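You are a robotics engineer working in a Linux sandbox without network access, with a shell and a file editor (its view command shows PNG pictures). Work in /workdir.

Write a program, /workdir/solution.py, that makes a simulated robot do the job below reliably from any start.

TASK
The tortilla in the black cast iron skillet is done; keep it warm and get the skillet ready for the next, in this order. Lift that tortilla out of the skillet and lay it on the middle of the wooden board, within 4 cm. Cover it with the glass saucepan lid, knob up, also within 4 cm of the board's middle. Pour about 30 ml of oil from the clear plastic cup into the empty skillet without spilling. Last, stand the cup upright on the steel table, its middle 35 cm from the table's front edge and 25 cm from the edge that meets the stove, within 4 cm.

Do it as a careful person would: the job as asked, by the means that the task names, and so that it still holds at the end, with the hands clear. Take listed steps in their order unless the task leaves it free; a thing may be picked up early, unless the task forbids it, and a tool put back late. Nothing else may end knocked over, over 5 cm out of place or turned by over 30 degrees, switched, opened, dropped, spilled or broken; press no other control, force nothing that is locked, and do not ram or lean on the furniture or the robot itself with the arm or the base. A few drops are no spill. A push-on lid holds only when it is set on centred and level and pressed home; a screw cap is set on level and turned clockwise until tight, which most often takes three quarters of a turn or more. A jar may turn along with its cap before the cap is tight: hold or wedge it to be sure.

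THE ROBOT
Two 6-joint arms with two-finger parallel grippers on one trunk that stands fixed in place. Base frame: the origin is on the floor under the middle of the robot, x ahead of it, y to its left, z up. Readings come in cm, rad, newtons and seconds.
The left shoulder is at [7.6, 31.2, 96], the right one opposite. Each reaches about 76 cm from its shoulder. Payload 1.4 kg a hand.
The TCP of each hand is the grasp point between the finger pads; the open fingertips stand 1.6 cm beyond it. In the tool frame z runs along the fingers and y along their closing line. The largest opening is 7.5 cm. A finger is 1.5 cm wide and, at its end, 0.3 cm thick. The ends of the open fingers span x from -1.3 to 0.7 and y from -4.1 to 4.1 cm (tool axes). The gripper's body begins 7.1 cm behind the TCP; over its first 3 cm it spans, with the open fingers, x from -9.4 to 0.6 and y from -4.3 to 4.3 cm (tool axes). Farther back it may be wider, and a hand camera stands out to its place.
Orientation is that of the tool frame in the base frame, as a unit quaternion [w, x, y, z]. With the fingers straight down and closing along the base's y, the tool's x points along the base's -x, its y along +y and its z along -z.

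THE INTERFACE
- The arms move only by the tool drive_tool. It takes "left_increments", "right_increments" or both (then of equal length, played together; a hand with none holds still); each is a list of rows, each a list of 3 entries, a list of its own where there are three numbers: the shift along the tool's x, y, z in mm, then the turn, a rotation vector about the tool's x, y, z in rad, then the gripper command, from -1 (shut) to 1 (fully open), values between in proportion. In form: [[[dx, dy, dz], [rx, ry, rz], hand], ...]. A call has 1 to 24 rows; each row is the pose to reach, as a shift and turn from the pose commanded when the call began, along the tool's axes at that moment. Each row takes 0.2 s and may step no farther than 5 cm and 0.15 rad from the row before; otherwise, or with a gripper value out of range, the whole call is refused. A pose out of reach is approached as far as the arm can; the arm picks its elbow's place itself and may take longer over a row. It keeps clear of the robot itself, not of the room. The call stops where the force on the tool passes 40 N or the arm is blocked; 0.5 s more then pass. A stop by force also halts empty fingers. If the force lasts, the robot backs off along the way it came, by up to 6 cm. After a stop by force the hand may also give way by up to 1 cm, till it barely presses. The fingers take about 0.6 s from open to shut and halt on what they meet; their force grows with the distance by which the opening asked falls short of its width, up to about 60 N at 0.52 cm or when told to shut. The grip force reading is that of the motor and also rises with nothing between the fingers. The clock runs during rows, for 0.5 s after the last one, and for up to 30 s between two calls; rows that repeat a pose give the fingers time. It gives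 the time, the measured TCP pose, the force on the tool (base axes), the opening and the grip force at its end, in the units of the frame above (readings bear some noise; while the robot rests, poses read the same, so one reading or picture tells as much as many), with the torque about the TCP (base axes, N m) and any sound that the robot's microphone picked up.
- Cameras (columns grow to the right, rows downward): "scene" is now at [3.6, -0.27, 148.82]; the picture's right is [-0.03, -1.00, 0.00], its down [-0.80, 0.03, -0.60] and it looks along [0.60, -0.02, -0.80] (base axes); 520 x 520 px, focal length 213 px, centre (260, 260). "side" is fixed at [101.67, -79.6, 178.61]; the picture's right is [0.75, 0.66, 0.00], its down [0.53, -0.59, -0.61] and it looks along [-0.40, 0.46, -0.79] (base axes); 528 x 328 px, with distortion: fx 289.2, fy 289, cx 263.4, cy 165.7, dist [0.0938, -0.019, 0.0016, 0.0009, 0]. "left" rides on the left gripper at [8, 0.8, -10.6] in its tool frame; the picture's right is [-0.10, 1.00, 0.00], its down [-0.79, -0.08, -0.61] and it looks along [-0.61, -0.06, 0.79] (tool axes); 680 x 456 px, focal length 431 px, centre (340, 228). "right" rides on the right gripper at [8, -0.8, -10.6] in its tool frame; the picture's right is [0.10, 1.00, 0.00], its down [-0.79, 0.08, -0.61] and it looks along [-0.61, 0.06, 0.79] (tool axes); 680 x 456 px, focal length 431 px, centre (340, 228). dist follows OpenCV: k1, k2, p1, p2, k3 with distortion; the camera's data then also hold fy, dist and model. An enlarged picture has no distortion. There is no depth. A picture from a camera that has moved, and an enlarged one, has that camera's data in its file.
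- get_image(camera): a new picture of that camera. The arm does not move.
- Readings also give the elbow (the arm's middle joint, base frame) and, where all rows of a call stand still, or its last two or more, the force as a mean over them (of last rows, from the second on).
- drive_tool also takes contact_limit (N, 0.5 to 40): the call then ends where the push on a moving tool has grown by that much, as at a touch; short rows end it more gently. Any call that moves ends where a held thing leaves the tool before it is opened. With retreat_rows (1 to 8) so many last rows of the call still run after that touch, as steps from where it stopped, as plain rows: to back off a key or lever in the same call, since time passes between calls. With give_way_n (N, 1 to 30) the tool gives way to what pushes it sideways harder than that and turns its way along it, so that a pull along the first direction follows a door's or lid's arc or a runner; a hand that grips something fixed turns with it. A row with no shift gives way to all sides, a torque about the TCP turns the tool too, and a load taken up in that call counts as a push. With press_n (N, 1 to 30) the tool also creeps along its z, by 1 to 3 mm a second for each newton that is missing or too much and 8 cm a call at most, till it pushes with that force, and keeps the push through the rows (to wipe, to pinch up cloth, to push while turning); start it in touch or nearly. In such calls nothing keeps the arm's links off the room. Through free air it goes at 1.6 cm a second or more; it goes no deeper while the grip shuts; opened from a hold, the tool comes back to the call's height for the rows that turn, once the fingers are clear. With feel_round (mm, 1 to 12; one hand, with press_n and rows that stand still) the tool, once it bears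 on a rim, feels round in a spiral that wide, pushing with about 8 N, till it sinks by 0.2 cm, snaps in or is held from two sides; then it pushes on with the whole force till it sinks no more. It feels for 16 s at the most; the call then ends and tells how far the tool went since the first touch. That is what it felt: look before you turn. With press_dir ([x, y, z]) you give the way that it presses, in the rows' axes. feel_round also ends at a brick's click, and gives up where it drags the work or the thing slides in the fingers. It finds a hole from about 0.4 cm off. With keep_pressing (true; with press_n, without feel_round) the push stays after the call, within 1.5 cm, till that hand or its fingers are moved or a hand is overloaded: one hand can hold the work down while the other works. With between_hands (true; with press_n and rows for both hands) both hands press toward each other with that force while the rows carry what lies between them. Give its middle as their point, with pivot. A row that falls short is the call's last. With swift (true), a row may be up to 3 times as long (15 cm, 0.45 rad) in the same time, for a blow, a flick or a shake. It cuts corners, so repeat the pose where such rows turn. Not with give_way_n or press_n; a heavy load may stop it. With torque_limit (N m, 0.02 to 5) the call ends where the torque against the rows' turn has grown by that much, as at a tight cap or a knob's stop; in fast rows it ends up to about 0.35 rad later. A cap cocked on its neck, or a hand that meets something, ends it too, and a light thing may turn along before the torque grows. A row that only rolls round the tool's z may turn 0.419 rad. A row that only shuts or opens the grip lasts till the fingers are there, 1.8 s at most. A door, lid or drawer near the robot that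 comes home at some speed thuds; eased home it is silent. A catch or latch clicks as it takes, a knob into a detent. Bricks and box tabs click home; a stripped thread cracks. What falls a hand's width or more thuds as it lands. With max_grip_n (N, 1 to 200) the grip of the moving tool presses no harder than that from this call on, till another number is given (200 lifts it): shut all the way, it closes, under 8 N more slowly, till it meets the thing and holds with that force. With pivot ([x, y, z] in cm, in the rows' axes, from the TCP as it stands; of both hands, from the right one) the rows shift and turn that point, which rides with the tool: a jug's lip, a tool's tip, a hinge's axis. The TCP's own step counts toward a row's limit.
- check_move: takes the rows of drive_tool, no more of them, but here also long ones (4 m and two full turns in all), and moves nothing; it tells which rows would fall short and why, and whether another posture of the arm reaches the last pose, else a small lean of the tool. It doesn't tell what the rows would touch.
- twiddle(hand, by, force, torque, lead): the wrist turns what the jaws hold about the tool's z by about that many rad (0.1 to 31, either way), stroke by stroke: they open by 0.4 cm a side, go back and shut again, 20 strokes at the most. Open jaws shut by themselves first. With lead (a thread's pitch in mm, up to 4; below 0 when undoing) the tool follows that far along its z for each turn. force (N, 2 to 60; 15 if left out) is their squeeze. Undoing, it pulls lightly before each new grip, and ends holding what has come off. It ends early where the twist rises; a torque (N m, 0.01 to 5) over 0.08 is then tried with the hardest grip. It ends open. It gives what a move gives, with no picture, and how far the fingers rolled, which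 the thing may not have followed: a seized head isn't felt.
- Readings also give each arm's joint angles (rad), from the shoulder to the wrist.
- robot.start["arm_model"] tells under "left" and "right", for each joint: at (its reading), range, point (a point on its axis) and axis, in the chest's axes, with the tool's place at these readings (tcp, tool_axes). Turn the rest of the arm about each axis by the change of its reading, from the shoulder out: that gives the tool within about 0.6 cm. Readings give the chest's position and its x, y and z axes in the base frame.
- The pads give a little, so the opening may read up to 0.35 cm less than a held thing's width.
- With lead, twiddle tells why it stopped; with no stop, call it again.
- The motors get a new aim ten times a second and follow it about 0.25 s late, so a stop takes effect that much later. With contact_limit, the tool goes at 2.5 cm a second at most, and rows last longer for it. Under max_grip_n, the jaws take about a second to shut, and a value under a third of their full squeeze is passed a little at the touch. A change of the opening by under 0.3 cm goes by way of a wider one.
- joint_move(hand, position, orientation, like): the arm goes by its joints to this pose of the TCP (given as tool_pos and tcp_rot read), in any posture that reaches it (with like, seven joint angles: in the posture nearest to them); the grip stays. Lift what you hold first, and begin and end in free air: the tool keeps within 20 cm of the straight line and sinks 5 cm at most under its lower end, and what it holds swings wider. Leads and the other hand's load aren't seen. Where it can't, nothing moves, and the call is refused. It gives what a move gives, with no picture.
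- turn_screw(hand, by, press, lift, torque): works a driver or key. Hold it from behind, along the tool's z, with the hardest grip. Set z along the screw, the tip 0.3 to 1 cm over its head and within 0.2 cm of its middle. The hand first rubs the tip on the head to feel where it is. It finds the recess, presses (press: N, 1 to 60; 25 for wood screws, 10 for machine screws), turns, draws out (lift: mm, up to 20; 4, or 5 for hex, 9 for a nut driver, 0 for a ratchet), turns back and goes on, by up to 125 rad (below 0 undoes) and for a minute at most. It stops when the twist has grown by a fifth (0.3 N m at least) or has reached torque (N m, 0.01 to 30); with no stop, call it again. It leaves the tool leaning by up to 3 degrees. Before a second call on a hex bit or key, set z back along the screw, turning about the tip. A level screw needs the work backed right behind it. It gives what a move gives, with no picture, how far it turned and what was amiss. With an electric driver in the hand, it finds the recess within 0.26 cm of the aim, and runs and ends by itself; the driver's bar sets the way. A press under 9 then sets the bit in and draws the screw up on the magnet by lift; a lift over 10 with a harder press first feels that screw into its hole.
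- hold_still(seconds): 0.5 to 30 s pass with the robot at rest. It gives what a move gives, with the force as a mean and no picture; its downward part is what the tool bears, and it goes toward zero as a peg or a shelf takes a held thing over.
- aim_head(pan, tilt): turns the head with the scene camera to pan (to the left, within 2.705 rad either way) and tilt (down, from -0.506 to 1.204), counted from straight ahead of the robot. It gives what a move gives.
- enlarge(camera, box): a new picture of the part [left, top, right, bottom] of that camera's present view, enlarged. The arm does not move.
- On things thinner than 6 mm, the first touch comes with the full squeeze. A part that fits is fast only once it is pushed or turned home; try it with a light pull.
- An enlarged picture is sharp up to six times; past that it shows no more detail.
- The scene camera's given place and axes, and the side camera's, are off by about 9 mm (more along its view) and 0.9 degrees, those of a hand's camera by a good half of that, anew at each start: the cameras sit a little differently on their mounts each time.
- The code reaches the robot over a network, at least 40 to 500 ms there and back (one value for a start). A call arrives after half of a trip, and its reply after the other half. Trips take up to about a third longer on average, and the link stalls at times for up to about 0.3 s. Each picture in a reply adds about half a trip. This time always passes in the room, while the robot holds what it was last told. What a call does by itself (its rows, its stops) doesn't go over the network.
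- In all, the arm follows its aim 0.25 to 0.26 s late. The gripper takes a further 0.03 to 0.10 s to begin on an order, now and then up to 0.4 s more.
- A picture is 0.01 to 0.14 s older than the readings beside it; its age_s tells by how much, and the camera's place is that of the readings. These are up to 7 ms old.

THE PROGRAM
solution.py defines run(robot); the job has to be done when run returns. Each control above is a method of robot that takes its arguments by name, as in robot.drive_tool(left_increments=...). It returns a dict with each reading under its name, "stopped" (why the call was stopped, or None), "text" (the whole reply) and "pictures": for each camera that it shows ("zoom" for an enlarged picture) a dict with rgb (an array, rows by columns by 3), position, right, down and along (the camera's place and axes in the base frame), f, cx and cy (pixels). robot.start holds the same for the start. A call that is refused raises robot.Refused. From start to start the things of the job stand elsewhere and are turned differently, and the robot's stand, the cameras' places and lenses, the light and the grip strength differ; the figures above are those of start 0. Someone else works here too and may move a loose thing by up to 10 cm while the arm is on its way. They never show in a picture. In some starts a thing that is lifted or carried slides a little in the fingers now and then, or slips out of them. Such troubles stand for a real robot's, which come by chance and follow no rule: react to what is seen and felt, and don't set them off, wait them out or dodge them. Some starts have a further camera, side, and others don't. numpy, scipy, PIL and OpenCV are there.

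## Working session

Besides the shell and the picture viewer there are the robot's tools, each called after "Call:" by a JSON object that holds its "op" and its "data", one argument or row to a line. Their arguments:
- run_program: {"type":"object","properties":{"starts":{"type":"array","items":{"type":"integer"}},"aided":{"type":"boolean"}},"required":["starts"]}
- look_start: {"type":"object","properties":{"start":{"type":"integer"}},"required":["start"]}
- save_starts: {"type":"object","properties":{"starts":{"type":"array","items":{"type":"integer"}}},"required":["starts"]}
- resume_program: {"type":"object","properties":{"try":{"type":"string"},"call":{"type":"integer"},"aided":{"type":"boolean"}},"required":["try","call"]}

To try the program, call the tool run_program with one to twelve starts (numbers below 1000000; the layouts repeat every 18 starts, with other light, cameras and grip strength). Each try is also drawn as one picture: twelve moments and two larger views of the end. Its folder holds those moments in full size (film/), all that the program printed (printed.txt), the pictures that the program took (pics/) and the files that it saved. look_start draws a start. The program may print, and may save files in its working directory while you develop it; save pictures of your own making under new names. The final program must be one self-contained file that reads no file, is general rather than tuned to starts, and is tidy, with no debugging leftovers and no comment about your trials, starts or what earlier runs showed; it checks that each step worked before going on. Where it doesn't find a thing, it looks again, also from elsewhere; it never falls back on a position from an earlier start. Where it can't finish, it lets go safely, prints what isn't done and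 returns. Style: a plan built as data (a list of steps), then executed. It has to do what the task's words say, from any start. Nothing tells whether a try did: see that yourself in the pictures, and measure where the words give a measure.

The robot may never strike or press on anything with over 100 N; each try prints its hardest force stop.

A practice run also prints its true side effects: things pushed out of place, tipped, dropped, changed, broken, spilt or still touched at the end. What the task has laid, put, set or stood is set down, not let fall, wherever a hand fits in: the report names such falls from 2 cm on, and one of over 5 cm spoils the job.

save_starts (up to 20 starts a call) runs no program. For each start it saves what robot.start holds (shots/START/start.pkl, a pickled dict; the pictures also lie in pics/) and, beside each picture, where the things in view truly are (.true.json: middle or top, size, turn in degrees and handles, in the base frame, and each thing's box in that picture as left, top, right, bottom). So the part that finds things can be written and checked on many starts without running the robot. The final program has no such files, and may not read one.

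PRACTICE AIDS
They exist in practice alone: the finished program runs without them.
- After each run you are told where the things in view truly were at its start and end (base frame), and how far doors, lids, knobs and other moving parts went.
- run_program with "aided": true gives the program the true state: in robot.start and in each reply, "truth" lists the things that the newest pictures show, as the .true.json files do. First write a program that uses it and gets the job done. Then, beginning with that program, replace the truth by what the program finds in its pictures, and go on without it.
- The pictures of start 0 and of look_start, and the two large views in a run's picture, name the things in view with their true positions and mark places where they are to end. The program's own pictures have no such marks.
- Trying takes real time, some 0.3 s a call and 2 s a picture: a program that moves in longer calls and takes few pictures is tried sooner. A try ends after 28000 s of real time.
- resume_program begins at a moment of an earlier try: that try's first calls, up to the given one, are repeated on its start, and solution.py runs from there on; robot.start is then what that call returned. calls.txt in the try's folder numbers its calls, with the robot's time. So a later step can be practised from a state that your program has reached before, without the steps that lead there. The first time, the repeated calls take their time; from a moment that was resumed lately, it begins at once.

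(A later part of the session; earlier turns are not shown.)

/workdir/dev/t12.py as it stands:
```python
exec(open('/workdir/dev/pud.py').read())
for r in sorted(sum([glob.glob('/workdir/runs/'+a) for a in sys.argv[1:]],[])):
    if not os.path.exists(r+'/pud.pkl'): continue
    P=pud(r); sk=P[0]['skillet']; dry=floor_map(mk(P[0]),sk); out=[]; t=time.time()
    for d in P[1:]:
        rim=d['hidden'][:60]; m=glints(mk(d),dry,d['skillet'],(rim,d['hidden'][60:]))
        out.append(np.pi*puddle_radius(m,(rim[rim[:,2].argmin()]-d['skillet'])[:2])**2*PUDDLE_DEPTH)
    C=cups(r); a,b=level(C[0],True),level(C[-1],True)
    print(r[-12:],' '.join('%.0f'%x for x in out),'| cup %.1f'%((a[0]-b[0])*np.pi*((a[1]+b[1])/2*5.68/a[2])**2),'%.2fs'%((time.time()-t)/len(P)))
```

Call:
{"op": "run_program", "data": {
  "starts": [230,231,232,233,234,235,236,237,238,239,240,241],
  "aided": true
}}

```text
start 230: the program ran to its end; ended at 339 s after 235 calls; force stops 0; side effects: none; picture: runs/025_start230/film.png
truly, at the start (base frame, cm): tortilla middle [54.7, -51.6, 90.6], its own corners [[59.5, -56.7, 90.6], [59.8, -46.9, 90.6], [49.9, -46.4, 90.6], [49.6, -56.3, 90.6]], 100% lying open; board top [44.0, -18.0, 92.2], turned -90.0 degrees; saucepan lid middle [43.9, 17.2, 92.9], turned -92.0 degrees; deli cup middle [76.9, -29.7, 93.8], turned -17.0 degrees; cast iron skillet middle [59.0, -56.6, 93.4], turned -46.0 degrees; steel table top [70.0, 38.1, 90.0], turned -90.0 degrees; middle drawer middle [46.9, 38.2, 75.4], slid to 0.0 (shut 0.0, open 38.0); hot plate knob middle [48.2, -54.0, 80.0], turned to 180.0 degrees (shut 0.0, open 180.0); cooler handle middle [60.7, 49.5, 100.0], turned to 112.0 degrees (shut 112.0, open 0.0); wooden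 board middle [44.0, -18.0, 91.1], turned -90.0 degrees; offset spatula middle [42.0, 64.9, 91.4], turned -90.0 degrees; cooler lid middle [70.3, 49.5, 107.8], turned to -0.0 degrees (shut 0.0, open 108.0); beach cooler middle [70.5, 49.5, 98.2], turned -90.0 degrees
truly, at the end (base frame, cm): tortilla middle [43.3, -17.5, 92.3], its own corners [[50.3, -17.8, 92.3], [43.6, -10.6, 92.3], [36.2, -17.2, 92.3], [42.9, -24.5, 92.3]], 100% lying open; board top [44.0, -18.0, 92.2], turned -90.0 degrees; saucepan lid middle [43.8, -18.0, 95.3], turned -126.0 degrees; deli cup middle [65.9, -12.9, 93.8], turned 44.0 degrees; cast iron skillet middle [59.0, -56.6, 93.4], turned -46.0 degrees; steel table top [70.0, 38.1, 90.0], turned -90.0 degrees; offset spatula middle [42.0, 64.9, 91.4], turned -90.0 degrees; hot plate knob middle [48.2, -54.0, 80.0], turned to 180.0 degrees (shut 0.0, open 180.0); cooler handle middle [60.7, 49.5, 100.0], turned to 112.0 degrees (shut 112.0, open 0.0); middle drawer middle [46.9, 38.2, 75.4], slid to 0.0 (shut 0.0, open 38.0); wooden board middle [44.0, -18.0, 91.1], turned -90.0 degrees
truly, parts that move: middle drawer slides from 0 (shut) to 380 (open) mm: 0 at the start, 0 to 0 on the way, 0 at the end; hot plate knob turns from 0 (shut) to 180 (open) degrees: 180 at the start, 180 to 180 on the way, 180 at the end; cooler handle turns from 112 (shut) to 0 (open) degrees: 112 at the start, 112 to 112 on the way, 112 at the end; cooler lid turns from 0 (shut) to 108 (open) degrees: -0 at the start, -0 to -0 on the way, -0 at the end; right drawer slides from 0 (shut) to 380 (open) mm: 0 at the start, 0 to 0 on the way, 0 at the end; press lever turns from 0 (shut) to 183 (open) degrees: 183 at the start, 183 to 183 on the way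, 183 at the end
Done, with about 32 ml of oil in the skillet.

start 231: the program ran to its end; ended at 362 s after 237 calls; force stops 0; side effects: none; picture: runs/025_start231/film.png
truly, at the start (base frame, cm): tortilla middle [57.8, -40.6, 90.6], its own corners [[64.8, -40.8, 90.6], [57.9, -33.7, 90.6], [50.7, -40.5, 90.6], [57.6, -47.6, 90.6]], 100% lying open; board top [44.0, -8.0, 92.2], turned -90.0 degrees; saucepan lid middle [44.0, 21.0, 92.9], turned -90.0 degrees; deli cup middle [65.0, -15.0, 93.8], turned -90.0 degrees; cast iron skillet middle [64.3, -41.0, 93.4], turned 0.0 degrees; steel table top [70.0, 48.1, 90.0], turned -90.0 degrees; hot plate knob middle [48.2, -44.0, 80.0], turned to 180.0 degrees (shut 0.0, open 180.0); wooden board middle [44.0, -8.0, 91.1], turned -90.0 degrees; middle drawer middle [46.9, 48.2, 75.4], slid to 0.0 (shut 0.0, open 38.0); cooler handle middle [60.7, 59.5, 100.0], turned to 112.0 degrees (shut 112.0, open 0.0); offset spatula middle [42.0, 74.9, 91.4], turned -90.0 degrees; right drawer middle [46.9, 0.9, 75.4], slid to 0.0 (shut 0.0, open 38.0)
truly, at the end (base frame, cm): tortilla middle [43.0, -7.1, 92.3], its own corners [[48.0, -2.1, 92.3], [38.1, -2.2, 92.3], [38.0, -12.1, 92.3], [48.0, -12.0, 92.3]], 100% lying open; board top [44.0, -8.0, 92.2], turned -90.0 degrees; saucepan lid middle [42.7, -7.7, 95.3], turned -122.0 degrees; deli cup middle [65.7, -5.3, 93.8], turned -60.0 degrees; cast iron skillet middle [64.3, -41.0, 93.4], turned 0.0 degrees; steel table top [70.0, 48.1, 90.0], turned -90.0 degrees; hot plate knob middle [48.2, -44.0, 80.0], turned to 180.0 degrees (shut 0.0, open 180.0); offset spatula middle [42.0, 74.9, 91.4], turned -90.0 degrees; middle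 drawer middle [46.9, 48.2, 75.4], slid to 0.0 (shut 0.0, open 38.0); cooler handle middle [60.7, 59.5, 100.0], turned to 112.0 degrees (shut 112.0, open 0.0)
truly, parts that move: hot plate knob turns from 0 (shut) to 180 (open) degrees: 180 at the start, 180 to 180 on the way, 180 at the end; middle drawer slides from 0 (shut) to 380 (open) mm: 0 at the start, 0 to 0 on the way, 0 at the end; cooler handle turns from 112 (shut) to 0 (open) degrees: 112 at the start, 112 to 112 on the way, 112 at the end; right drawer slides from 0 (shut) to 380 (open) mm: 0 at the start, 0 to 0 on the way, 0 at the end; press lever turns from 0 (shut) to 183 (open) degrees: 183 at the start, 183 to 183 on the way, 183 at the end; cooler lid turns from 0 (shut) to 108 (open) degrees: -0 at the start, -0 to -0 on the way, -0 at the end
Done, with about 32 ml of oil in the skillet.

start 232: the program ran to its end; ended at 301 s after 223 calls; force stops 0; side effects: none; picture: runs/025_start232/film.png
truly, at the start (base frame, cm): tortilla middle [61.8, -39.8, 90.6], its own corners [[61.8, -46.9, 90.6], [68.7, -39.9, 90.6], [61.8, -32.8, 90.6], [54.8, -39.8, 90.6]], 100% lying open; board top [44.0, -8.0, 92.2], turned -90.0 degrees; saucepan lid middle [48.3, 32.3, 92.9], turned 12.0 degrees; deli cup middle [69.9, -16.5, 93.8], turned -87.0 degrees; cast iron skillet middle [61.6, -46.4, 93.4], turned -89.0 degrees; steel table top [70.0, 48.1, 90.0], turned -90.0 degrees; hot plate knob middle [48.2, -44.0, 80.0], turned to 180.0 degrees (shut 0.0, open 180.0); wooden board middle [44.0, -8.0, 91.1], turned -90.0 degrees; middle drawer middle [46.9, 48.2, 75.4], slid to 0.0 (shut 0.0, open 38.0); cooler handle middle [60.7, 59.5, 100.0], turned to 112.0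 degrees (shut 112.0, open 0.0); offset spatula middle [42.0, 74.9, 91.4], turned -90.0 degrees; right drawer middle [46.9, 0.9, 75.4], slid to 0.0 (shut 0.0, open 38.0)
truly, at the end (base frame, cm): tortilla middle [42.6, -7.8, 92.3], its own corners [[47.7, -12.7, 92.3], [47.4, -2.9, 92.3], [37.6, -2.9, 92.3], [37.8, -12.8, 92.3]], 100% lying open; board top [44.0, -8.0, 92.2], turned -90.0 degrees; saucepan lid middle [43.5, -7.0, 95.3], turned -36.0 degrees; deli cup middle [65.1, -3.9, 93.8], turned -61.0 degrees; cast iron skillet middle [61.6, -46.4, 93.4], turned -89.0 degrees; steel table top [70.0, 48.1, 90.0], turned -90.0 degrees; hot plate knob middle [48.2, -44.0, 80.0], turned to 180.0 degrees (shut 0.0, open 180.0); middle drawer middle [46.9, 48.2, 75.4], slid to 0.0 (shut 0.0, open 38.0); offset spatula middle [42.0, 74.9, 91.4], turned -90.0 degrees; cooler handle middle [60.7, 59.5, 100.0], turned to 112.0 degrees (shut 112.0, open 0.0)
truly, parts that move: hot plate knob turns from 0 (shut) to 180 (open) degrees: 180 at the start, 180 to 180 on the way, 180 at the end; middle drawer slides from 0 (shut) to 380 (open) mm: 0 at the start, 0 to 0 on the way, 0 at the end; cooler handle turns from 112 (shut) to 0 (open) degrees: 112 at the start, 112 to 112 on the way, 112 at the end; right drawer slides from 0 (shut) to 380 (open) mm: 0 at the start, 0 to 0 on the way, 0 at the end; press lever turns from 0 (shut) to 183 (open) degrees: 183 at the start, 183 to 183 on the way, 183 at the end; cooler lid turns from 0 (shut) to 108 (open) degrees: -0 at the start, -0 to -0 on the way, -0 at the end
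!! 53 drive_tool None ["right hand out of reach, approached as far as the arm can: row 2 (row 2: the arm can't tak"]
Done, with about 30 ml of oil in the skillet.

start 233: the program ran to its end; ended at 570 s after 415 calls; force stops 0; side effects: none; picture: runs/025_start233/film.png
truly, at the start (base frame, cm): tortilla middle [57.8, -40.6, 90.6], its own corners [[64.8, -40.8, 90.6], [57.9, -33.7, 90.6], [50.7, -40.5, 90.6], [57.6, -47.6, 90.6]], 100% lying open; board top [44.0, -8.0, 92.2], turned -90.0 degrees; saucepan lid middle [44.0, 21.0, 92.9], turned -90.0 degrees; deli cup middle [65.0, -15.0, 93.8], turned -90.0 degrees; cast iron skillet middle [64.3, -41.0, 93.4], turned 0.0 degrees; steel table top [70.0, 48.1, 90.0], turned -90.0 degrees; hot plate knob middle [48.2, -44.0, 80.0], turned to 180.0 degrees (shut 0.0, open 180.0); wooden board middle [44.0, -8.0, 91.1], turned -90.0 degrees; middle drawer middle [46.9, 48.2, 75.4], slid to 0.0 (shut 0.0, open 38.0); cooler handle middle [60.7, 59.5, 100.0], turned to 112.0 degrees (shut 112.0, open 0.0); offset spatula middle [42.0, 74.9, 91.4], turned -90.0 degrees; right drawer middle [46.9, 0.9, 75.4], slid to 0.0 (shut 0.0, open 38.0)
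truly, at the end (base frame, cm): tortilla middle [42.7, -7.0, 92.3], its own corners [[47.6, -1.9, 92.3], [37.7, -2.2, 92.3], [37.8, -12.0, 92.3], [47.7, -11.8, 92.3]], 100% lying open; board top [44.0, -8.0, 92.2], turned -90.0 degrees; saucepan lid middle [42.8, -7.7, 95.3], turned -128.0 degrees; deli cup middle [65.5, -5.4, 93.8], turned -41.0 degrees; cast iron skillet middle [64.3, -41.0, 93.4], turned 0.0 degrees; steel table top [70.0, 48.1, 90.0], turned -90.0 degrees; hot plate knob middle [48.2, -44.0, 80.0], turned to 180.0 degrees (shut 0.0, open 180.0); offset spatula middle [42.0, 74.9, 91.4], turned -90.0 degrees; middle drawer middle [46.9, 48.2, 75.4], slid to 0.0 (shut 0.0, open 38.0); cooler handle middle [60.7, 59.5, 100.0], turned to 112.0 degrees (shut 112.0, open 0.0)
truly, parts that move: hot plate knob turns from 0 (shut) to 180 (open) degrees: 180 at the start, 180 to 180 on the way, 180 at the end; middle drawer slides from 0 (shut) to 380 (open) mm: 0 at the start, 0 to 0 on the way, 0 at the end; cooler handle turns from 112 (shut) to 0 (open) degrees: 112 at the start, 112 to 112 on the way, 112 at the end; right drawer slides from 0 (shut) to 380 (open) mm: 0 at the start, 0 to 0 on the way, 0 at the end; press lever turns from 0 (shut) to 183 (open) degrees: 183 at the start, 183 to 183 on the way, 183 at the end; cooler lid turns from 0 (shut) to 108 (open) degrees: -0 at the start, -0 to -0 on the way, -0 at the end
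Trouble: the lid is not in the fingers as it should be.
FAILED cover_tortilla False 103 t=144
!! 135 drive_tool stopped in row 7 (left hand): the held thing left the tool; the commanded pose is now the measured one []
Trouble: the left arm was stopped: stopped in row 7 (left hand): the held thing left the tool; the commanded pose is now the measured one.
FAILED cover_tortilla False 136 t=192
Trouble: the cup is not in the fingers as it should be.
FAILED pour_oil False 231 t=332
Trouble: the cup is not in the fingers as it should be.
FAILED stand_cup False 354 t=479
Done, with about 35 ml of oil in the skillet.

start 234: the program ran to its end; ended at 320 s after 229 calls; force stops 0; side effects: none; picture: runs/025_start234/film.png
truly, at the start (base frame, cm): tortilla middle [56.0, -42.5, 90.6], its own corners [[59.5, -48.6, 90.6], [62.0, -39.1, 90.6], [52.5, -36.4, 90.6], [49.9, -46.0, 90.6]], 100% lying open; board top [44.0, -8.0, 92.2], turned -90.0 degrees; saucepan lid middle [44.1, 29.1, 92.9], turned 1.0 degrees; deli cup middle [68.1, -8.7, 93.8], turned 8.0 degrees; cast iron skillet middle [59.0, -48.3, 93.4], turned -59.0 degrees; steel table top [70.0, 48.1, 90.0], turned -90.0 degrees; hot plate knob middle [48.2, -44.0, 80.0], turned to 180.0 degrees (shut 0.0, open 180.0); wooden board middle [44.0, -8.0, 91.1], turned -90.0 degrees; middle drawer middle [46.9, 48.2, 75.4], slid to 0.0 (shut 0.0, open 38.0); cooler handle middle [60.7, 59.5, 100.0], turned to 112.0 degrees (shut 112.0, open 0.0); offset spatula middle [42.0, 74.9, 91.4], turned -90.0 degrees; right drawer middle [46.9, 0.9, 75.4], slid to 0.0 (shut 0.0, open 38.0)
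truly, at the end (base frame, cm): tortilla middle [42.2, -7.0, 92.3], its own corners [[49.1, -8.3, 92.3], [43.4, -0.2, 92.3], [35.2, -5.8, 92.3], [40.9, -13.9, 92.3]], 100% lying open; board top [44.0, -8.0, 92.2], turned -90.0 degrees; saucepan lid middle [42.5, -7.6, 95.3], turned -47.0 degrees; deli cup middle [66.1, -3.8, 93.8], turned 22.0 degrees; cast iron skillet middle [59.0, -48.3, 93.4], turned -59.0 degrees; steel table top [70.0, 48.1, 90.0], turned -90.0 degrees; hot plate knob middle [48.2, -44.0, 80.0], turned to 180.0 degrees (shut 0.0, open 180.0); offset spatula middle [42.0, 74.9, 91.4], turned -90.0 degrees; middle drawer middle [46.9, 48.2, 75.4], slid to 0.0 (shut 0.0, open 38.0); cooler handle middle [60.7, 59.5, 100.0], turned to 112.0 degrees (shut 112.0, open 0.0)
truly, parts that move: hot plate knob turns from 0 (shut) to 180 (open) degrees: 180 at the start, 180 to 180 on the way, 180 at the end; middle drawer slides from 0 (shut) to 380 (open) mm: 0 at the start, 0 to 0 on the way, 0 at the end; cooler handle turns from 112 (shut) to 0 (open) degrees: 112 at the start, 112 to 112 on the way, 112 at the end; right drawer slides from 0 (shut) to 380 (open) mm: 0 at the start, 0 to 0 on the way, 0 at the end; press lever turns from 0 (shut) to 183 (open) degrees: 183 at the start, 183 to 183 on the way, 183 at the end; cooler lid turns from 0 (shut) to 108 (open) degrees: -0 at the start, -0 to -0 on the way, -0 at the end
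Done, with about 32 ml of oil in the skillet.

start 235: the program ran to its end; ended at 510 s after 301 calls; force stops 0; side effects: none; picture: runs/025_start235/film.png
truly, at the start (base frame, cm): tortilla middle [62.6, -41.2, 90.6], its own corners [[58.1, -46.5, 90.6], [67.9, -45.6, 90.6], [67.2, -35.8, 90.6], [57.3, -36.6, 90.6]], 100% lying open; board top [44.0, -8.0, 92.2], turned -90.0 degrees; saucepan lid middle [37.8, 25.0, 92.9], turned 76.0 degrees; deli cup middle [64.7, -4.2, 93.8], turned -100.0 degrees; cast iron skillet middle [58.2, -46.0, 93.4], turned -129.0 degrees; steel table top [70.0, 48.1, 90.0], turned -90.0 degrees; hot plate knob middle [48.2, -44.0, 80.0], turned to 180.0 degrees (shut 0.0, open 180.0); wooden board middle [44.0, -8.0, 91.1], turned -90.0 degrees; middle drawer middle [46.9, 48.2, 75.4], slid to 0.0 (shut 0.0, open 38.0); cooler handle middle [60.7, 59.5, 100.0], turned to 112.0 degrees (shut 112.0, open 0.0); offset spatula middle [42.0, 74.9, 91.4], turned -90.0 degrees; right drawer middle [46.9, 0.9, 75.4], slid to 0.0 (shut 0.0, open 38.0)
truly, at the end (base frame, cm): tortilla middle [43.7, -7.7, 92.3], its own corners [[44.1, -14.8, 92.3], [50.6, -7.3, 92.3], [43.3, -0.7, 92.3], [36.7, -8.2, 92.3]], 100% lying open; board top [44.0, -8.0, 92.2], turned -90.0 degrees; saucepan lid middle [44.0, -8.2, 95.3], turned 37.0 degrees; deli cup middle [65.9, -3.5, 93.8], turned -88.0 degrees; cast iron skillet middle [58.2, -46.0, 93.4], turned -129.0 degrees; steel table top [70.0, 48.1, 90.0], turned -90.0 degrees; hot plate knob middle [48.2, -44.0, 80.0], turned to 180.0 degrees (shut 0.0, open 180.0); offset spatula middle [42.0, 74.9, 91.4], turned -90.0 degrees; middle drawer middle [46.9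, 48.2, 75.4], slid to 0.0 (shut 0.0, open 38.0); cooler handle middle [60.7, 59.5, 100.0], turned to 112.0 degrees (shut 112.0, open 0.0)
truly, parts that move: hot plate knob turns from 0 (shut) to 180 (open) degrees: 180 at the start, 180 to 180 on the way, 180 at the end; middle drawer slides from 0 (shut) to 380 (open) mm: 0 at the start, 0 to 0 on the way, 0 at the end; cooler handle turns from 112 (shut) to 0 (open) degrees: 112 at the start, 112 to 112 on the way, 112 at the end; right drawer slides from 0 (shut) to 380 (open) mm: 0 at the start, 0 to 0 on the way, 0 at the end; press lever turns from 0 (shut) to 183 (open) degrees: 183 at the start, 183 to 183 on the way, 183 at the end; cooler lid turns from 0 (shut) to 108 (open) degrees: -0 at the start, -0 to -0 on the way, -0 at the end
!! 100 drive_tool stopped in row 10 (left hand): the held thing left the tool; the commanded pose is now the measured one []
Trouble: the left arm was stopped: stopped in row 10 (left hand): the held thing left the tool; the commanded pose is now the measured one.
FAILED cover_tortilla False 102 t=180
!! 125 drive_tool stopped in row 10 (left hand): the held thing left the tool; the commanded pose is now the measured one []
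Trouble: the left arm was stopped: stopped in row 10 (left hand): the held thing left the tool; the commanded pose is now the measured one.
FAILED cover_tortilla False 127 t=221
Done, with about 35 ml of oil in the skillet.

start 236: the program ran to its end; ended at 302 s after 240 calls; force stops 0; side effects: none; picture: runs/025_start236/film.png
truly, at the start (base frame, cm): tortilla middle [54.7, -43.7, 90.6], its own corners [[61.6, -45.2, 90.6], [56.2, -36.9, 90.6], [47.8, -42.2, 90.6], [53.2, -50.5, 90.6]], 100% lying open; board top [44.0, -8.0, 92.2], turned -90.0 degrees; saucepan lid middle [47.0, 25.9, 92.9], turned 24.0 degrees; deli cup middle [71.0, -17.1, 93.8], turned -160.0 degrees; cast iron skillet middle [61.1, -45.4, 93.4], turned -12.0 degrees; steel table top [70.0, 48.1, 90.0], turned -90.0 degrees; hot plate knob middle [48.2, -44.0, 80.0], turned to 180.0 degrees (shut 0.0, open 180.0); wooden board middle [44.0, -8.0, 91.1], turned -90.0 degrees; middle drawer middle [46.9, 48.2, 75.4], slid to 0.0 (shut 0.0, open 38.0); cooler handle middle [60.7, 59.5, 100.0], turned to 112.0 degrees (shut 112.0, open 0.0); offset spatula middle [42.0, 74.9, 91.4], turned -90.0 degrees; right drawer middle [46.9, 0.9, 75.4], slid to 0.0 (shut 0.0, open 38.0)
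truly, at the end (base frame, cm): tortilla middle [43.3, -8.8, 92.3], its own corners [[48.6, -4.1, 92.3], [38.8, -3.6, 92.3], [38.0, -13.4, 92.3], [47.9, -14.0, 92.3]], 100% lying open; board top [44.0, -8.0, 92.2], turned -90.0 degrees; saucepan lid middle [44.0, -8.4, 95.3], turned -16.0 degrees; deli cup middle [64.7, -4.2, 93.8], turned -122.0 degrees; cast iron skillet middle [61.1, -45.4, 93.4], turned -12.0 degrees; steel table top [70.0, 48.1, 90.0], turned -90.0 degrees; hot plate knob middle [48.2, -44.0, 80.0], turned to 180.0 degrees (shut 0.0, open 180.0); offset spatula middle [42.0, 74.9, 91.4], turned -90.0 degrees; middle drawer middle [46.9, 48.2, 75.4], slid to 0.0 (shut 0.0, open 38.0); cooler handle middle [60.7, 59.5, 100.0], turned to 112.0 degrees (shut 112.0, open 0.0)
truly, parts that move: hot plate knob turns from 0 (shut) to 180 (open) degrees: 180 at the start, 180 to 180 on the way, 180 at the end; middle drawer slides from 0 (shut) to 380 (open) mm: 0 at the start, 0 to 0 on the way, 0 at the end; cooler handle turns from 112 (shut) to 0 (open) degrees: 112 at the start, 112 to 112 on the way, 112 at the end; right drawer slides from 0 (shut) to 380 (open) mm: 0 at the start, 0 to 0 on the way, 0 at the end; press lever turns from 0 (shut) to 183 (open) degrees: 183 at the start, 183 to 183 on the way, 183 at the end; cooler lid turns from 0 (shut) to 108 (open) degrees: -0 at the start, -0 to -0 on the way, -0 at the end
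Done, with about 31 ml of oil in the skillet.

start 237: the program ran to its end; ended at 344 s after 229 calls; force stops 0; side effects: none; picture: runs/025_start237/film.png
truly, at the start (base frame, cm): tortilla middle [63.7, -53.2, 90.6], its own corners [[56.7, -53.9, 90.6], [64.4, -60.1, 90.6], [70.7, -52.6, 90.6], [63.0, -46.3, 90.6]], 100% lying open; board top [44.0, -18.0, 92.2], turned -90.0 degrees; saucepan lid middle [51.0, 17.0, 92.9], turned 7.0 degrees; deli cup middle [73.6, -27.7, 93.8], turned -179.0 degrees; cast iron skillet middle [57.1, -53.6, 93.4], turned -173.0 degrees; steel table top [70.0, 38.1, 90.0], turned -90.0 degrees; middle drawer middle [46.9, 38.2, 75.4], slid to 0.0 (shut 0.0, open 38.0); hot plate knob middle [48.2, -54.0, 80.0], turned to 180.0 degrees (shut 0.0, open 180.0); cooler handle middle [60.7, 49.5, 100.0], turned to 112.0 degrees (shut 112.0, open 0.0); wooden board middle [44.0, -18.0, 91.1], turned -90.0 degrees; offset spatula middle [42.0, 64.9, 91.4], turned -90.0 degrees; cooler lid middle [70.3, 49.5, 107.8], turned to -0.0 degrees (shut 0.0, open 108.0); beach cooler middle [70.5, 49.5, 98.2], turned -90.0 degrees
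truly, at the end (base frame, cm): tortilla middle [42.2, -17.6, 92.3], its own corners [[37.2, -22.5, 92.3], [47.1, -22.5, 92.3], [47.2, -12.6, 92.3], [37.3, -12.6, 92.3]], 100% lying open; board top [44.0, -18.0, 92.2], turned -90.0 degrees; saucepan lid middle [42.8, -16.5, 95.3], turned -33.0 degrees; deli cup middle [65.0, -14.9, 93.8], turned -155.0 degrees; cast iron skillet middle [57.1, -53.6, 93.4], turned -173.0 degrees; steel table top [70.0, 38.1, 90.0], turned -90.0 degrees; offset spatula middle [42.0, 64.9, 91.4], turned -90.0 degrees; hot plate knob middle [48.2, -54.0, 80.0], turned to 180.0 degrees (shut 0.0, open 180.0); cooler handle middle [60.7, 49.5, 100.0], turned to 112.0 degrees (shut 112.0, open 0.0); middle drawer middle [46.9, 38.2, 75.4], slid to 0.0 (shut 0.0, open 38.0); wooden board middle [44.0, -18.0, 91.1], turned -90.0 degrees
truly, parts that move: middle drawer slides from 0 (shut) to 380 (open) mm: 0 at the start, 0 to 0 on the way, 0 at the end; hot plate knob turns from 0 (shut) to 180 (open) degrees: 180 at the start, 180 to 180 on the way, 180 at the end; cooler handle turns from 112 (shut) to 0 (open) degrees: 112 at the start, 112 to 112 on the way, 112 at the end; cooler lid turns from 0 (shut) to 108 (open) degrees: -0 at the start, -0 to -0 on the way, -0 at the end; right drawer slides from 0 (shut) to 380 (open) mm: 0 at the start, 0 to 0 on the way, 0 at the end; press lever turns from 0 (shut) to 183 (open) degrees: 183 at the start, 183 to 183 on the way, 183 at the end
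Done, with about 29 ml of oil in the skillet.

start 238: the program ran to its end; ended at 370 s after 240 calls; force stops 0; side effects: none; picture: runs/025_start238/film.png
truly, at the start (base frame, cm): tortilla middle [57.8, -50.6, 90.6], its own corners [[61.6, -56.5, 90.6], [63.6, -46.8, 90.6], [53.9, -44.6, 90.6], [51.9, -54.4, 90.6]], 100% lying open; board top [42.3, -16.4, 92.2], turned -80.0 degrees; saucepan lid middle [42.7, 22.6, 92.9], turned -170.0 degrees; deli cup middle [73.6, -23.5, 93.8], turned 88.0 degrees; cast iron skillet middle [61.1, -56.2, 93.4], turned -56.0 degrees; steel table top [70.0, 38.1, 90.0], turned -90.0 degrees; middle drawer middle [46.9, 38.2, 75.4], slid to 0.0 (shut 0.0, open 38.0); hot plate knob middle [48.2, -54.0, 80.0], turned to 180.0 degrees (shut 0.0, open 180.0); cooler handle middle [60.7, 49.5, 100.0], turned to 112.0 degrees (shut 112.0, open 0.0); wooden board middle [42.3, -16.4, 91.1], turned -80.0 degrees; offset spatula middle [42.0, 64.9, 91.4], turned -90.0 degrees; cooler lid middle [70.3, 49.5, 107.8], turned to -0.0 degrees (shut 0.0, open 108.0)
truly, at the end (base frame, cm): tortilla middle [42.0, -15.6, 92.3], its own corners [[48.8, -17.4, 92.3], [43.8, -8.9, 92.3], [35.2, -13.7, 92.3], [40.2, -22.3, 92.3]], 100% lying open; board top [42.3, -16.4, 92.2], turned -80.0 degrees; saucepan lid middle [41.6, -17.1, 95.3], turned 154.0 degrees; deli cup middle [66.4, -14.7, 93.8], turned 82.0 degrees; cast iron skillet middle [61.1, -56.2, 93.4], turned -56.0 degrees; steel table top [70.0, 38.1, 90.0], turned -90.0 degrees; offset spatula middle [42.0, 64.9, 91.4], turned -90.0 degrees; hot plate knob middle [48.2, -54.0, 80.0], turned to 180.0 degrees (shut 0.0, open 180.0); cooler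 handle middle [60.7, 49.5, 100.0], turned to 112.0 degrees (shut 112.0, open 0.0); middle drawer middle [46.9, 38.2, 75.4], slid to 0.0 (shut 0.0, open 38.0); wooden board middle [42.3, -16.4, 91.1], turned -80.0 degrees
truly, parts that move: middle drawer slides from 0 (shut) to 380 (open) mm: 0 at the start, 0 to 0 on the way, 0 at the end; hot plate knob turns from 0 (shut) to 180 (open) degrees: 180 at the start, 180 to 180 on the way, 180 at the end; cooler handle turns from 112 (shut) to 0 (open) degrees: 112 at the start, 112 to 112 on the way, 112 at the end; cooler lid turns from 0 (shut) to 108 (open) degrees: -0 at the start, -0 to -0 on the way, -0 at the end; right drawer slides from 0 (shut) to 380 (open) mm: 0 at the start, 0 to 0 on the way, 0 at the end; press lever turns from 0 (shut) to 183 (open) degrees: 183 at the start, 183 to 183 on the way, 183 at the end
Done, with about 30 ml of oil in the skillet.

start 239: the program ran to its end; ended at 306 s after 230 calls; force stops 0; side effects: none; picture: runs/025_start239/film.png
truly, at the start (base frame, cm): tortilla middle [59.0, -47.4, 90.6], its own corners [[64.2, -52.1, 90.6], [63.6, -42.2, 90.6], [53.7, -42.6, 90.6], [54.3, -52.6, 90.6]], 100% lying open; board top [49.0, -13.0, 92.2], turned -90.0 degrees; saucepan lid middle [47.5, 28.4, 92.9], turned 131.0 degrees; deli cup middle [72.7, -14.9, 93.8], turned -94.0 degrees; cast iron skillet middle [63.7, -51.9, 93.4], turned -41.0 degrees; wooden board middle [49.0, -13.0, 91.1], turned -90.0 degrees; middle drawer middle [51.9, 43.2, 75.4], slid to 0.0 (shut 0.0, open 38.0); right drawer middle [51.9, -4.1, 75.4], slid to 0.0 (shut 0.0, open 38.0); cooler handle middle [65.7, 54.5, 100.0], turned to 112.0 degrees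 (shut 112.0, open 0.0)
truly, at the end (base frame, cm): tortilla middle [48.8, -13.1, 92.3], its own corners [[55.8, -13.7, 92.3], [49.4, -6.2, 92.3], [41.8, -12.6, 92.3], [48.3, -20.1, 92.3]], 100% lying open; board top [49.0, -13.0, 92.2], turned -90.0 degrees; saucepan lid middle [49.6, -12.5, 95.3], turned 88.0 degrees; deli cup middle [69.9, -9.3, 93.8], turned -66.0 degrees; cast iron skillet middle [63.7, -51.9, 93.4], turned -41.0 degrees; hot plate knob middle [53.2, -49.0, 80.0], turned to 180.0 degrees (shut 0.0, open 180.0); middle drawer middle [51.9, 43.2, 75.4], slid to 0.0 (shut 0.0, open 38.0); cooler handle middle [65.7, 54.5, 100.0], turned to 112.0 degrees (shut 112.0, open 0.0)
truly, parts that move: middle drawer slides from 0 (shut) to 380 (open) mm: 0 at the start, 0 to 0 on the way, 0 at the end; right drawer slides from 0 (shut) to 380 (open) mm: 0 at the start, 0 to 0 on the way, 0 at the end; cooler handle turns from 112 (shut) to 0 (open) degrees: 112 at the start, 112 to 112 on the way, 112 at the end; hot plate knob turns from 0 (shut) to 180 (open) degrees: 180 at the start, 180 to 180 on the way, 180 at the end; press lever turns from 0 (shut) to 183 (open) degrees: 183 at the start, 183 to 183 on the way, 183 at the end; cooler lid turns from 0 (shut) to 108 (open) degrees: -0 at the start, -0 to -0 on the way, -0 at the end
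Done, with about 30 ml of oil in the skillet.

start 240: the program ran to its end; ended at 313 s after 233 calls; force stops 0; side effects: none; picture: runs/025_start240/film.png
truly, at the start (base frame, cm): tortilla middle [64.2, -40.0, 90.6], its own corners [[71.3, -39.9, 90.6], [64.1, -33.1, 90.6], [57.2, -40.2, 90.6], [64.4, -47.0, 90.6]], 100% lying open; board top [44.0, -8.0, 92.2], turned -90.0 degrees; saucepan lid middle [51.1, 27.5, 92.9], turned -93.0 degrees; deli cup middle [74.2, -20.5, 93.8], turned -9.0 degrees; cast iron skillet middle [70.8, -40.1, 93.4], turned 2.0 degrees; steel table top [70.0, 48.1, 90.0], turned -90.0 degrees; hot plate knob middle [48.2, -44.0, 80.0], turned to 180.0 degrees (shut 0.0, open 180.0); wooden board middle [44.0, -8.0, 91.1], turned -90.0 degrees; middle drawer middle [46.9, 48.2, 75.4], slid to 0.0 (shut 0.0, open 38.0); cooler handle middle [60.7, 59.5, 100.0], turned to 112.0 degrees (shut 112.0, open 0.0); offset spatula middle [42.0, 74.9, 91.4], turned -90.0 degrees; right drawer middle [46.9, 0.9, 75.4], slid to 0.0 (shut 0.0, open 38.0)
truly, at the end (base frame, cm): tortilla middle [43.2, -7.1, 92.3], its own corners [[48.2, -2.2, 92.3], [38.3, -2.2, 92.3], [38.2, -12.1, 92.3], [48.1, -12.1, 92.3]], 100% lying open; board top [44.0, -8.0, 92.2], turned -90.0 degrees; saucepan lid middle [44.6, -5.5, 95.3], turned -135.0 degrees; deli cup middle [65.0, -3.4, 93.8], turned 47.0 degrees; cast iron skillet middle [70.8, -40.1, 93.4], turned 3.0 degrees; middle drawer middle [46.9, 48.2, 75.4], slid to 0.0 (shut 0.0, open 38.0); hot plate knob middle [48.2, -44.0, 80.0], turned to 180.0 degrees (shut 0.0, open 180.0); cooler handle middle [60.7, 59.5, 100.0], turned to 112.0 degrees (shut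 112.0, open 0.0); offset spatula middle [42.0, 74.9, 91.4], turned -90.0 degrees
truly, parts that move: hot plate knob turns from 0 (shut) to 180 (open) degrees: 180 at the start, 180 to 180 on the way, 180 at the end; middle drawer slides from 0 (shut) to 380 (open) mm: 0 at the start, 0 to 0 on the way, 0 at the end; cooler handle turns from 112 (shut) to 0 (open) degrees: 112 at the start, 112 to 112 on the way, 112 at the end; right drawer slides from 0 (shut) to 380 (open) mm: 0 at the start, 0 to 0 on the way, 0 at the end; press lever turns from 0 (shut) to 183 (open) degrees: 183 at the start, 183 to 183 on the way, 183 at the end; cooler lid turns from 0 (shut) to 108 (open) degrees: -0 at the start, -0 to -0 on the way, -0 at the end
Done, with about 32 ml of oil in the skillet.

start 241: the program ran to its end; ended at 332 s after 241 calls; force stops 0; side effects: none; picture: runs/025_start241/film.png
truly, at the start (base frame, cm): tortilla middle [58.2, -43.1, 90.6], its own corners [[59.5, -50.0, 90.6], [65.0, -41.8, 90.6], [56.9, -36.2, 90.6], [51.3, -44.4, 90.6]], 100% lying open; board top [44.0, -8.0, 92.2], turned -90.0 degrees; saucepan lid middle [40.6, 30.8, 92.9], turned -113.0 degrees; deli cup middle [67.4, -7.4, 93.8], turned 73.0 degrees; cast iron skillet middle [59.2, -49.6, 93.4], turned -78.0 degrees; steel table top [70.0, 48.1, 90.0], turned -90.0 degrees; hot plate knob middle [48.2, -44.0, 80.0], turned to 180.0 degrees (shut 0.0, open 180.0); wooden board middle [44.0, -8.0, 91.1], turned -90.0 degrees; middle drawer middle [46.9, 48.2, 75.4], slid to 0.0 (shut 0.0, open 38.0); cooler handle middle [60.7, 59.5, 100.0], turned to 112.0 degrees (shut 112.0, open 0.0); offset spatula middle [42.0, 74.9, 91.4], turned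 -90.0 degrees; right drawer middle [46.9, 0.9, 75.4], slid to 0.0 (shut 0.0, open 38.0)
truly, at the end (base frame, cm): tortilla middle [43.2, -7.6, 92.3], its own corners [[48.9, -11.7, 92.3], [47.2, -2.0, 92.3], [37.4, -3.5, 92.3], [39.1, -13.3, 92.3]], 100% lying open; board top [44.0, -8.0, 92.2], turned -90.0 degrees; saucepan lid middle [43.3, -8.3, 95.3], turned -150.0 degrees; deli cup middle [65.9, -4.4, 93.8], turned 92.0 degrees; cast iron skillet middle [59.2, -49.6, 93.4], turned -78.0 degrees; steel table top [70.0, 48.1, 90.0], turned -90.0 degrees; hot plate knob middle [48.2, -44.0, 80.0], turned to 180.0 degrees (shut 0.0, open 180.0); offset spatula middle [42.0, 74.9, 91.4], turned -90.0 degrees; middle drawer middle [46.9, 48.2, 75.4], slid to 0.0 (shut 0.0, open 38.0); cooler handle middle [60.7, 59.5, 100.0], turned to 112.0 degrees (shut 112.0, open 0.0)
truly, parts that move: hot plate knob turns from 0 (shut) to 180 (open) degrees: 180 at the start, 180 to 180 on the way, 180 at the end; middle drawer slides from 0 (shut) to 380 (open) mm: 0 at the start, 0 to 0 on the way, 0 at the end; cooler handle turns from 112 (shut) to 0 (open) degrees: 112 at the start, 112 to 112 on the way, 112 at the end; right drawer slides from 0 (shut) to 380 (open) mm: 0 at the start, 0 to 0 on the way, 0 at the end; press lever turns from 0 (shut) to 183 (open) degrees: 183 at the start, 183 to 183 on the way, 183 at the end; cooler lid turns from 0 (shut) to 108 (open) degrees: -0 at the start, -0 to -0 on the way, -0 at the end
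Done, with about 31 ml of oil in the skillet.
```

```bash
cd /workdir; python3 dev/t12.py '025*' | sed 's/ 0 0 0 0 0 0 0/ /' | cut -c1-170; grep -v "^     lead\|  oil \|press" runs/025_start233/log.txt | sed -n '26,200p' | cut -c1-200 | grep -v "hold 2[6-9].\|hold 3[0-3]." | head -120
```

```text
025_start230  0 0 0 0 0 0 4 10 14 16 17 17 19 22 25 28 32 32 32 | cup 28.1 0.10s
025_start231  0 0 0 0 0 6 10 13 15 17 20 20 21 23 26 29 31 32 32 | cup 32.9 0.09s
025_start232 0 0 0 0 0 0 1 3 6 9 12 15 16 18 21 23 24 25 26 27 27 27 28 30 30 30 | cup 29.5 0.09s
025_start233  0 0 0 0 0 0 4 8 10 11 13 15 17 20 21 23 23 23 24 24 26 29 34 34 35 | cup 33.0 0.08s
025_start234  0 0 2 6 11 14 17 19 20 21 21 21 23 25 28 31 32 32 | cup 30.7 0.09s
025_start235  0 0 0 0 2 6 10 13 16 18 20 22 26 26 26 27 27 30 35 35 35 | cup 33.5 0.09s
025_start236  0 0 4 6 8 10 14 17 19 21 23 24 25 25 25 26 27 28 29 31 31 31 | cup 28.9 0.09s
025_start237  0 1 7 11 14 16 17 18 20 23 25 27 28 29 29 29 | cup 24.6 0.07s
025_start238  0 0 0 2 8 12 15 16 19 21 22 23 24 25 27 28 27 29 30 30 30 | cup 30.1 0.07s
025_start239  0 0 0 0 1 2 6 10 14 16 18 19 19 19 21 24 26 30 30 30 | cup 30.8 0.07s
025_start240  0 0 8 10 13 14 17 20 23 25 26 27 28 27 28 28 32 32 32 | cup 29.2 0.09s
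025_start241  0 0 0 0 0 4 9 12 14 15 17 19 21 23 23 24 25 27 28 31 31 31 | cup 30.1 0.08s
       tortilla [42.7, -7.0, 92.4] tilt None z 92.8 open 1.0 | cup [65.0, -15.0, 93.8] tilt 0 z [90.0, 97.7] open 
 step lay_tortilla True 74 t=110
   see 75 board True 0.96 [43.84 -8.99 92.2 ] [-0.16 -0.99] 1.0
   see 77 tortilla True 1.02 [42.88 -7.84 92.2 ] [ 0.18 -0.84] 
 step tortilla_is_laid True 77 t=111
   see 79 board True 0.96 [43.85 -8.98 92.2 ] [-0.15 -0.98] 1.0
   see 81 tortilla True 1.02 [42.89 -7.83 92.2 ] [ 0.19 -0.83] 
   see 83 lid True 0.84 [44.58 20.24 90.  ] [ 0.58 -0.76] 
   grip knob_pose 37 [0, 0] [8.9, 8.9] 0.1s
   still 86 lid True 0.76 lid [44.0, 21.0, 92.9] tilt 0 z [90.0, 95.8] open 
   still 90 lid True 0.52 lid [44.0, 21.0, 92.9] tilt 0 z [90.0, 95.8] open 
   fingers 99 left 0 at [45.88 19.92 94.82] lead [-2.03  0.46 -2.03] dR [1.18 5.78 0.02] F [1.1, -0.1, 3.8] gap 0.0
       lid [42.7, 20.9, 92.9] tilt 0 z [90.0, 95.8] open 
   hold 99 at [45.88 19.92 94.82] lead [-2.03  0.46 -2.03] dR [1.18 5.78 0.02] F [1.1, -0.1, 3.8] gap 0.0 lid [42.7, 20.9, 92.9] tilt 0 z [90.0, 95.8] open 
Trouble: the lid is not in the fingers as it should be.
 step let_go True 103 t=144
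FAILED cover_tortilla False 103 t=144
   see 105 board True 0.96 [43.84 -8.99 92.2 ] [-0.16 -0.99] 1.0
   see 107 tortilla True 1.02 [42.9  -7.83 92.2 ] [ 0.2  -0.83] 
   see 109 lid True 0.86 [41.63 20.67 90.  ] [ 0.63 -0.73] 
   grip knob_pose 37 [0, 0] [8.9, 8.9] 0.1s
   still 112 lid False 0.09 lid [48.3, 24.8, 92.9] tilt 0 z [90.0, 95.8] open 
   see 114 lid False 0.20 [41.63 20.67 90.  ]  
   see 117 lid True 0.85 [48.98 24.04 90.  ] [ 0.68 -0.76] 
   grip knob_pose 37 [0, 0] [8.9, 8.9] 0.1s
   still 120 lid True 0.80 lid [48.3, 24.8, 92.9] tilt 0 z [90.0, 95.8] open 
   still 124 lid True 0.64 lid [48.3, 24.8, 92.9] tilt 0 z [90.0, 95.8] open 
   fingers 133 left 0 at [49.96 23.89 94.75] lead [-1.73  0.17 -1.97] dR [ 0.85  4.99 -0.43] F [1.9, 0.0, 3.0] gap 3.73
       lid [48.3, 24.2, 92.9] tilt 0 z [90.0, 95.8] open 
   hold 133 at [49.96 23.89 94.75] lead [-1.73  0.17 -1.97] dR [ 0.85  4.99 -0.43] F [1.9, 0.0, 3.0] gap 3.73 lid [48.3, 24.2, 92.9] tilt 0 z [90.0, 95.8] open 
!! 135 drive_tool stopped in row 7 (left hand): the held thing left the tool; the commanded pose is now the measured one []
Trouble: the left arm was stopped: stopped in row 7 (left hand): the held thing left the tool; the commanded pose is now the measured one.
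 step let_go True 136 t=192
FAILED cover_tortilla False 136 t=192
   see 138 board True 0.96 [43.85 -8.99 92.2 ] [-0.15 -0.99] 1.0
   see 140 tortilla True 1.02 [42.9  -7.82 92.2 ] [ 0.2  -0.82] 
   see 142 lid True 0.85 [48.34 23.15 90.  ] [ 0.64 -0.75] 
   grip knob_pose 37 [0, 0] [8.9, 8.9] 0.0s
   still 145 lid True 0.79 lid [47.7, 23.9, 92.9] tilt 0 z [90.0, 95.8] open 
   still 149 lid True 0.61 lid [47.7, 23.9, 92.9] tilt 0 z [90.0, 95.8] open 
   fingers 158 left 0 at [49.36 23.07 94.74] lead [-1.56  0.11 -2.12] dR [ 0.25  4.6  -0.52] F [1.1, -0.3, 5.5] gap 3.65
       lid [47.5, 23.4, 92.9] tilt 0 z [90.0, 95.8] open 
   hold 158 at [49.36 23.07 94.74] lead [-1.56  0.11 -2.12] dR [ 0.25  4.6  -0.52] F [1.1, -0.3, 5.5] gap 3.65 lid [47.5, 23.4, 92.9] tilt 0 z [90.0, 95.8] open 
   grip knob_pose 37 [0] [8.9] 0.0s
   hold 160 at [ 49.22  23.03 100.97] lead [ 0.87 -0.12  2.18] dR [-0.32 -4.45  0.15] F [-0.5, -0.5, -4.5] gap 3.62 lid [47.2, 23.2, 99.0] tilt 2 z [95.8, 102.2] open 
   hold 162 at [ 44.29  -8.15 102.4 ] lead [ 0.44 -0.71  1.38] dR [-1.76 -2.17 -0.22] F [-5.0, 5.8, -7.5] gap 3.62 lid [43.1, -6.9, 100.1] tilt 1 z [97.0, 103.3] open 
   still 164 board True 0.81 board [44.0, -8.0, 91.1] tilt 0 z [90.0, 92.2] open 
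   fingers 177 left 7.5 at [43.97 -8.89 97.61] lead [0.05 0.03 0.45] dR [-0.33 -0.66 -0.03] F [-1.3, 1.6, -2.4] gap 7.51
       lid [42.8, -7.7, 95.3] tilt 0 z [92.4, 98.2] open 
 step cover_tortilla True 181 t=257
   see 182 board True 0.95 [43.84 -8.99 92.2 ] [-0.16 -0.99] 1.0
   see 184 lid True 0.89 [42.87 -8.57 92.2 ] [ 0.07 -0.87] 
   see 186 tortilla True 1.04 [42.39 -7.75 92.2 ] [-0.31 -0.75] 
 step tortilla_is_covered True 186 t=260
   see 188 skillet True 0.73 [ 57.55 -42.34  90.  ] [-0.35 -1.34] 
   see 192 cup True 0.78 [ 65.25 -16.2   90.  ] [ 0.25 -1.2 ] 
   grip wall_pose 48 [10, 30] [4.4, 4.3] 0.1s
   still 196 cup True 0.61 cup [65.0, -15.0, 93.8] tilt 0 z [90.0, 97.7] open 
   still 202 cup False 0.10 cup [65.0, -15.0, 93.8] tilt 0 z [90.0, 97.7] open 
   see 207 cup True 0.77 [ 65.22 -16.21  90.  ] [ 0.22 -1.21] 
   grip wall_pose 48 [10, 30] [4.4, 4.3] 0.0s
   fingers 215 right 0 at [ 63.62 -10.94  95.69] lead [-0.08  0.23  1.11] dR [ 0.54 -1.25  0.06] F [4.2, 1.7, 0.7] gap 0.49
       tortilla [42.7, -7.0, 92.3] tilt None z 92.3 open 1.0 | cup [65.4, -15.6, 94.2] tilt 5 z [89.7, 98.6] open 
   hold 215 at [ 63.62 -10.94  95.69] lead [-0.08  0.23  1.11] dR [ 0.54 -1.25  0.06] F [4.2, 1.7, 0.7] gap 0.49 cup [65.4, -15.6, 94.2] tilt 5 z [89.7, 98.6] open 
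   hold 216 at [ 63.24 -11.1   97.88] lead [0.3  0.39 1.92] dR [ 1.02 -2.3   0.15] F [-4.2, -1.0, -4.4] gap 0.49 cup [65.0, -15.7, 96.3] tilt 5 z [92.0, 100.6] open 
   hold 217 at [ 61.64 -11.76 104.15] lead [0.18 0.21 1.45] dR [ 0.58 -2.27 -0.01] F [-10.3, -4.2, -7.7] gap 0.19 cup [63.7, -16.0, 99.8] tilt 6 z [95.1, 104.4] open 
Trouble: the cup is not in the fingers as it should be.
   fingers 227 right 4.1 at [ 61.49 -11.81  96.99] lead [-0.27 -0.   -0.71] dR [-0.27  0.95 -0.1 ] F [-4.9, -2.1, -0.6] gap 4.08
       tortilla [42.7, -7.0, 92.3] tilt None z 92.3 open 1.0 | cup [64.3, -16.1, 93.8] tilt 0 z [90.0, 97.7] open 
 step let_go True 231 t=332
FAILED pour_oil False 231 t=332
   see 233 skillet True 0.71 [ 57.73 -42.4   90.  ] [-0.17 -1.4 ] 
   see 237 cup True 0.79 [ 64.5  -17.31  90.  ] [ 0.2  -1.21] 
   grip wall_pose 48 [10, 30] [4.5, 4.3] 0.0s
   still 241 cup True 0.66 cup [64.3, -16.1, 93.8] tilt 0 z [90.0, 97.7] open 
   still 248 cup False 0.11 cup [64.3, -16.1, 93.8] tilt 0 z [90.0, 97.7] open 
   see 253 cup True 0.79 [ 64.5 -17.3  90. ] [ 0.2 -1.2] 
   grip wall_pose 48 [10, 30] [4.5, 4.3] 0.0s
   fingers 263 right 0 at [ 62.99 -12.09  95.78] lead [-0.06  0.16 -0.46] dR [0.18 0.36 0.18] F [-2.7, -0.8, 0.8] gap 0.46
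       tortilla [42.7, -7.0, 92.3] tilt None z 92.3 open 1.0 | cup [64.7, -16.5, 93.9] tilt 2 z [89.9, 97.9] open 
   still 270 skillet True 0.54 skillet [64.3, -41.0, 93.4] tilt 0 z [90.0, 96.8] open 
 step pour_oil True 335 t=446
 step oil_is_poured True 335 t=446
Trouble: the cup is not in the fingers as it should be.
   fingers 350 right 4.1 at [ 62.97 -12.21  96.67] lead [-0.45  0.03 -1.13] dR [-0.7   1.81 -0.02] F [-1.7, 0.2, 1.9] gap 4.08
       tortilla [42.7, -7.0, 92.3] tilt None z 92.3 open 1.0 | cup [65.5, -16.7, 93.8] tilt 0 z [90.0, 97.7] open 
 step let_go True 354 t=479
FAILED stand_cup False 354 t=479
   see 356 cup True 0.74 [ 65.39 -17.95  90.  ] [-0.11 -1.25] 
   grip wall_pose 50 [10, 40] [4.8, 4.9] 0.0s
   still 360 cup True 0.63 cup [65.5, -16.7, 93.8] tilt 0 z [90.0, 97.7] open 
   still 367 cup False 0.09 cup [65.5, -16.7, 93.8] tilt 0 z [90.0, 97.7] open 
   see 372 cup True 0.74 [ 65.35 -17.95  90.  ] [-0.15 -1.25] 
   grip wall_pose 50 [10, 40] [4.7, 4.9] 0.0s
   fingers 381 right 0 at [ 64.   -12.61  95.79] lead [-0.18  0.19 -0.31] dR [-0.1   0.44  0.25] F [-2.6, -0.8, -0.1] gap 0.38
       tortilla [42.7, -7.0, 92.3] tilt None z 92.3 open 1.0 | cup [65.6, -17.1, 93.9] tilt 1 z [89.9, 98.0] open 
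   hold 381 at [ 64.   -12.61  95.79] lead [-0.18  0.19 -0.31] dR [-0.1   0.44  0.25] F [-2.6, -0.8, -0.1] gap 0.38 cup [65.6, -17.1, 93.9] tilt 1 z [89.9, 98.0] open 
   hold 383 at [ 63.7  -12.66  99.15] lead [0.12 0.24 0.6 ] dR [ 0.31 -0.89  0.31] F [-7.9, -2.5, -3.4] gap 0.38 cup [65.2, -17.3, 97.2] tilt 2 z [93.2, 101.2] open 
   hold 384 at [ 63.77 -12.81 104.25] lead [0.24 0.18 1.35] dR [ 0.59 -2.51  0.22] F [4.8, 1.5, 0.1] gap 0.38 cup [65.8, -17.1, 104.6] tilt 2 z [100.5, 108.7] open 
   grip wall_pose 50 [40] [4.9] 0.0s
   hold 386 at [ 58.86  -4.65 104.71] lead [0.11 0.48 0.89] dR [ 0.64 -1.47  1.09] F [-1.3, -0.1, -1.8] gap 0.38 cup [63.2, -6.9, 102.7] tilt 3 z [98.4, 106.9] open 
   fingers 397 right 4.1 at [60.99 -3.13 96.06] lead [-0.07  0.31  0.62] dR [ 0.52 -0.74  0.36] F [4.5, 1.5, 1.3] gap 4.08
       tortilla [42.7, -7.0, 92.3] tilt None z 92.3 open 1.0 | cup [65.5, -5.4, 93.8] tilt 0 z [90.0, 97.7] open 
 step stand_cup True 401 t=560
   see 403 cup True 0.72 [65.52 -6.57 90.  ] [ 0.02 -1.17] 
 step cup_is_in_place True 403 t=562
   see 405 board True 0.95 [43.85 -8.99 92.2 ] [-0.15 -0.99] 1.0
   see 407 lid True 0.88 [42.85 -8.57 92.2 ] [ 0.05 -0.87] 
   see 409 tortilla True 1.03 [42.37 -7.74 92.2 ] [-0.33 -0.74] 
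 step keep_covered True 409 t=566
   see 411 board True 0.95 [43.85 -8.99 92.2 ] [-0.15 -0.99] 1.0
   see 413 lid True 0.88 [42.84 -8.56 92.2 ] [ 0.04 -0.86] 
   see 415 tortilla True 1.04 [42.35 -7.75 92.2 ] [-0.35 -0.75] 
 step tortilla_is_covered True 415 t=570
Done, with about 35 ml of oil in the skillet.
```

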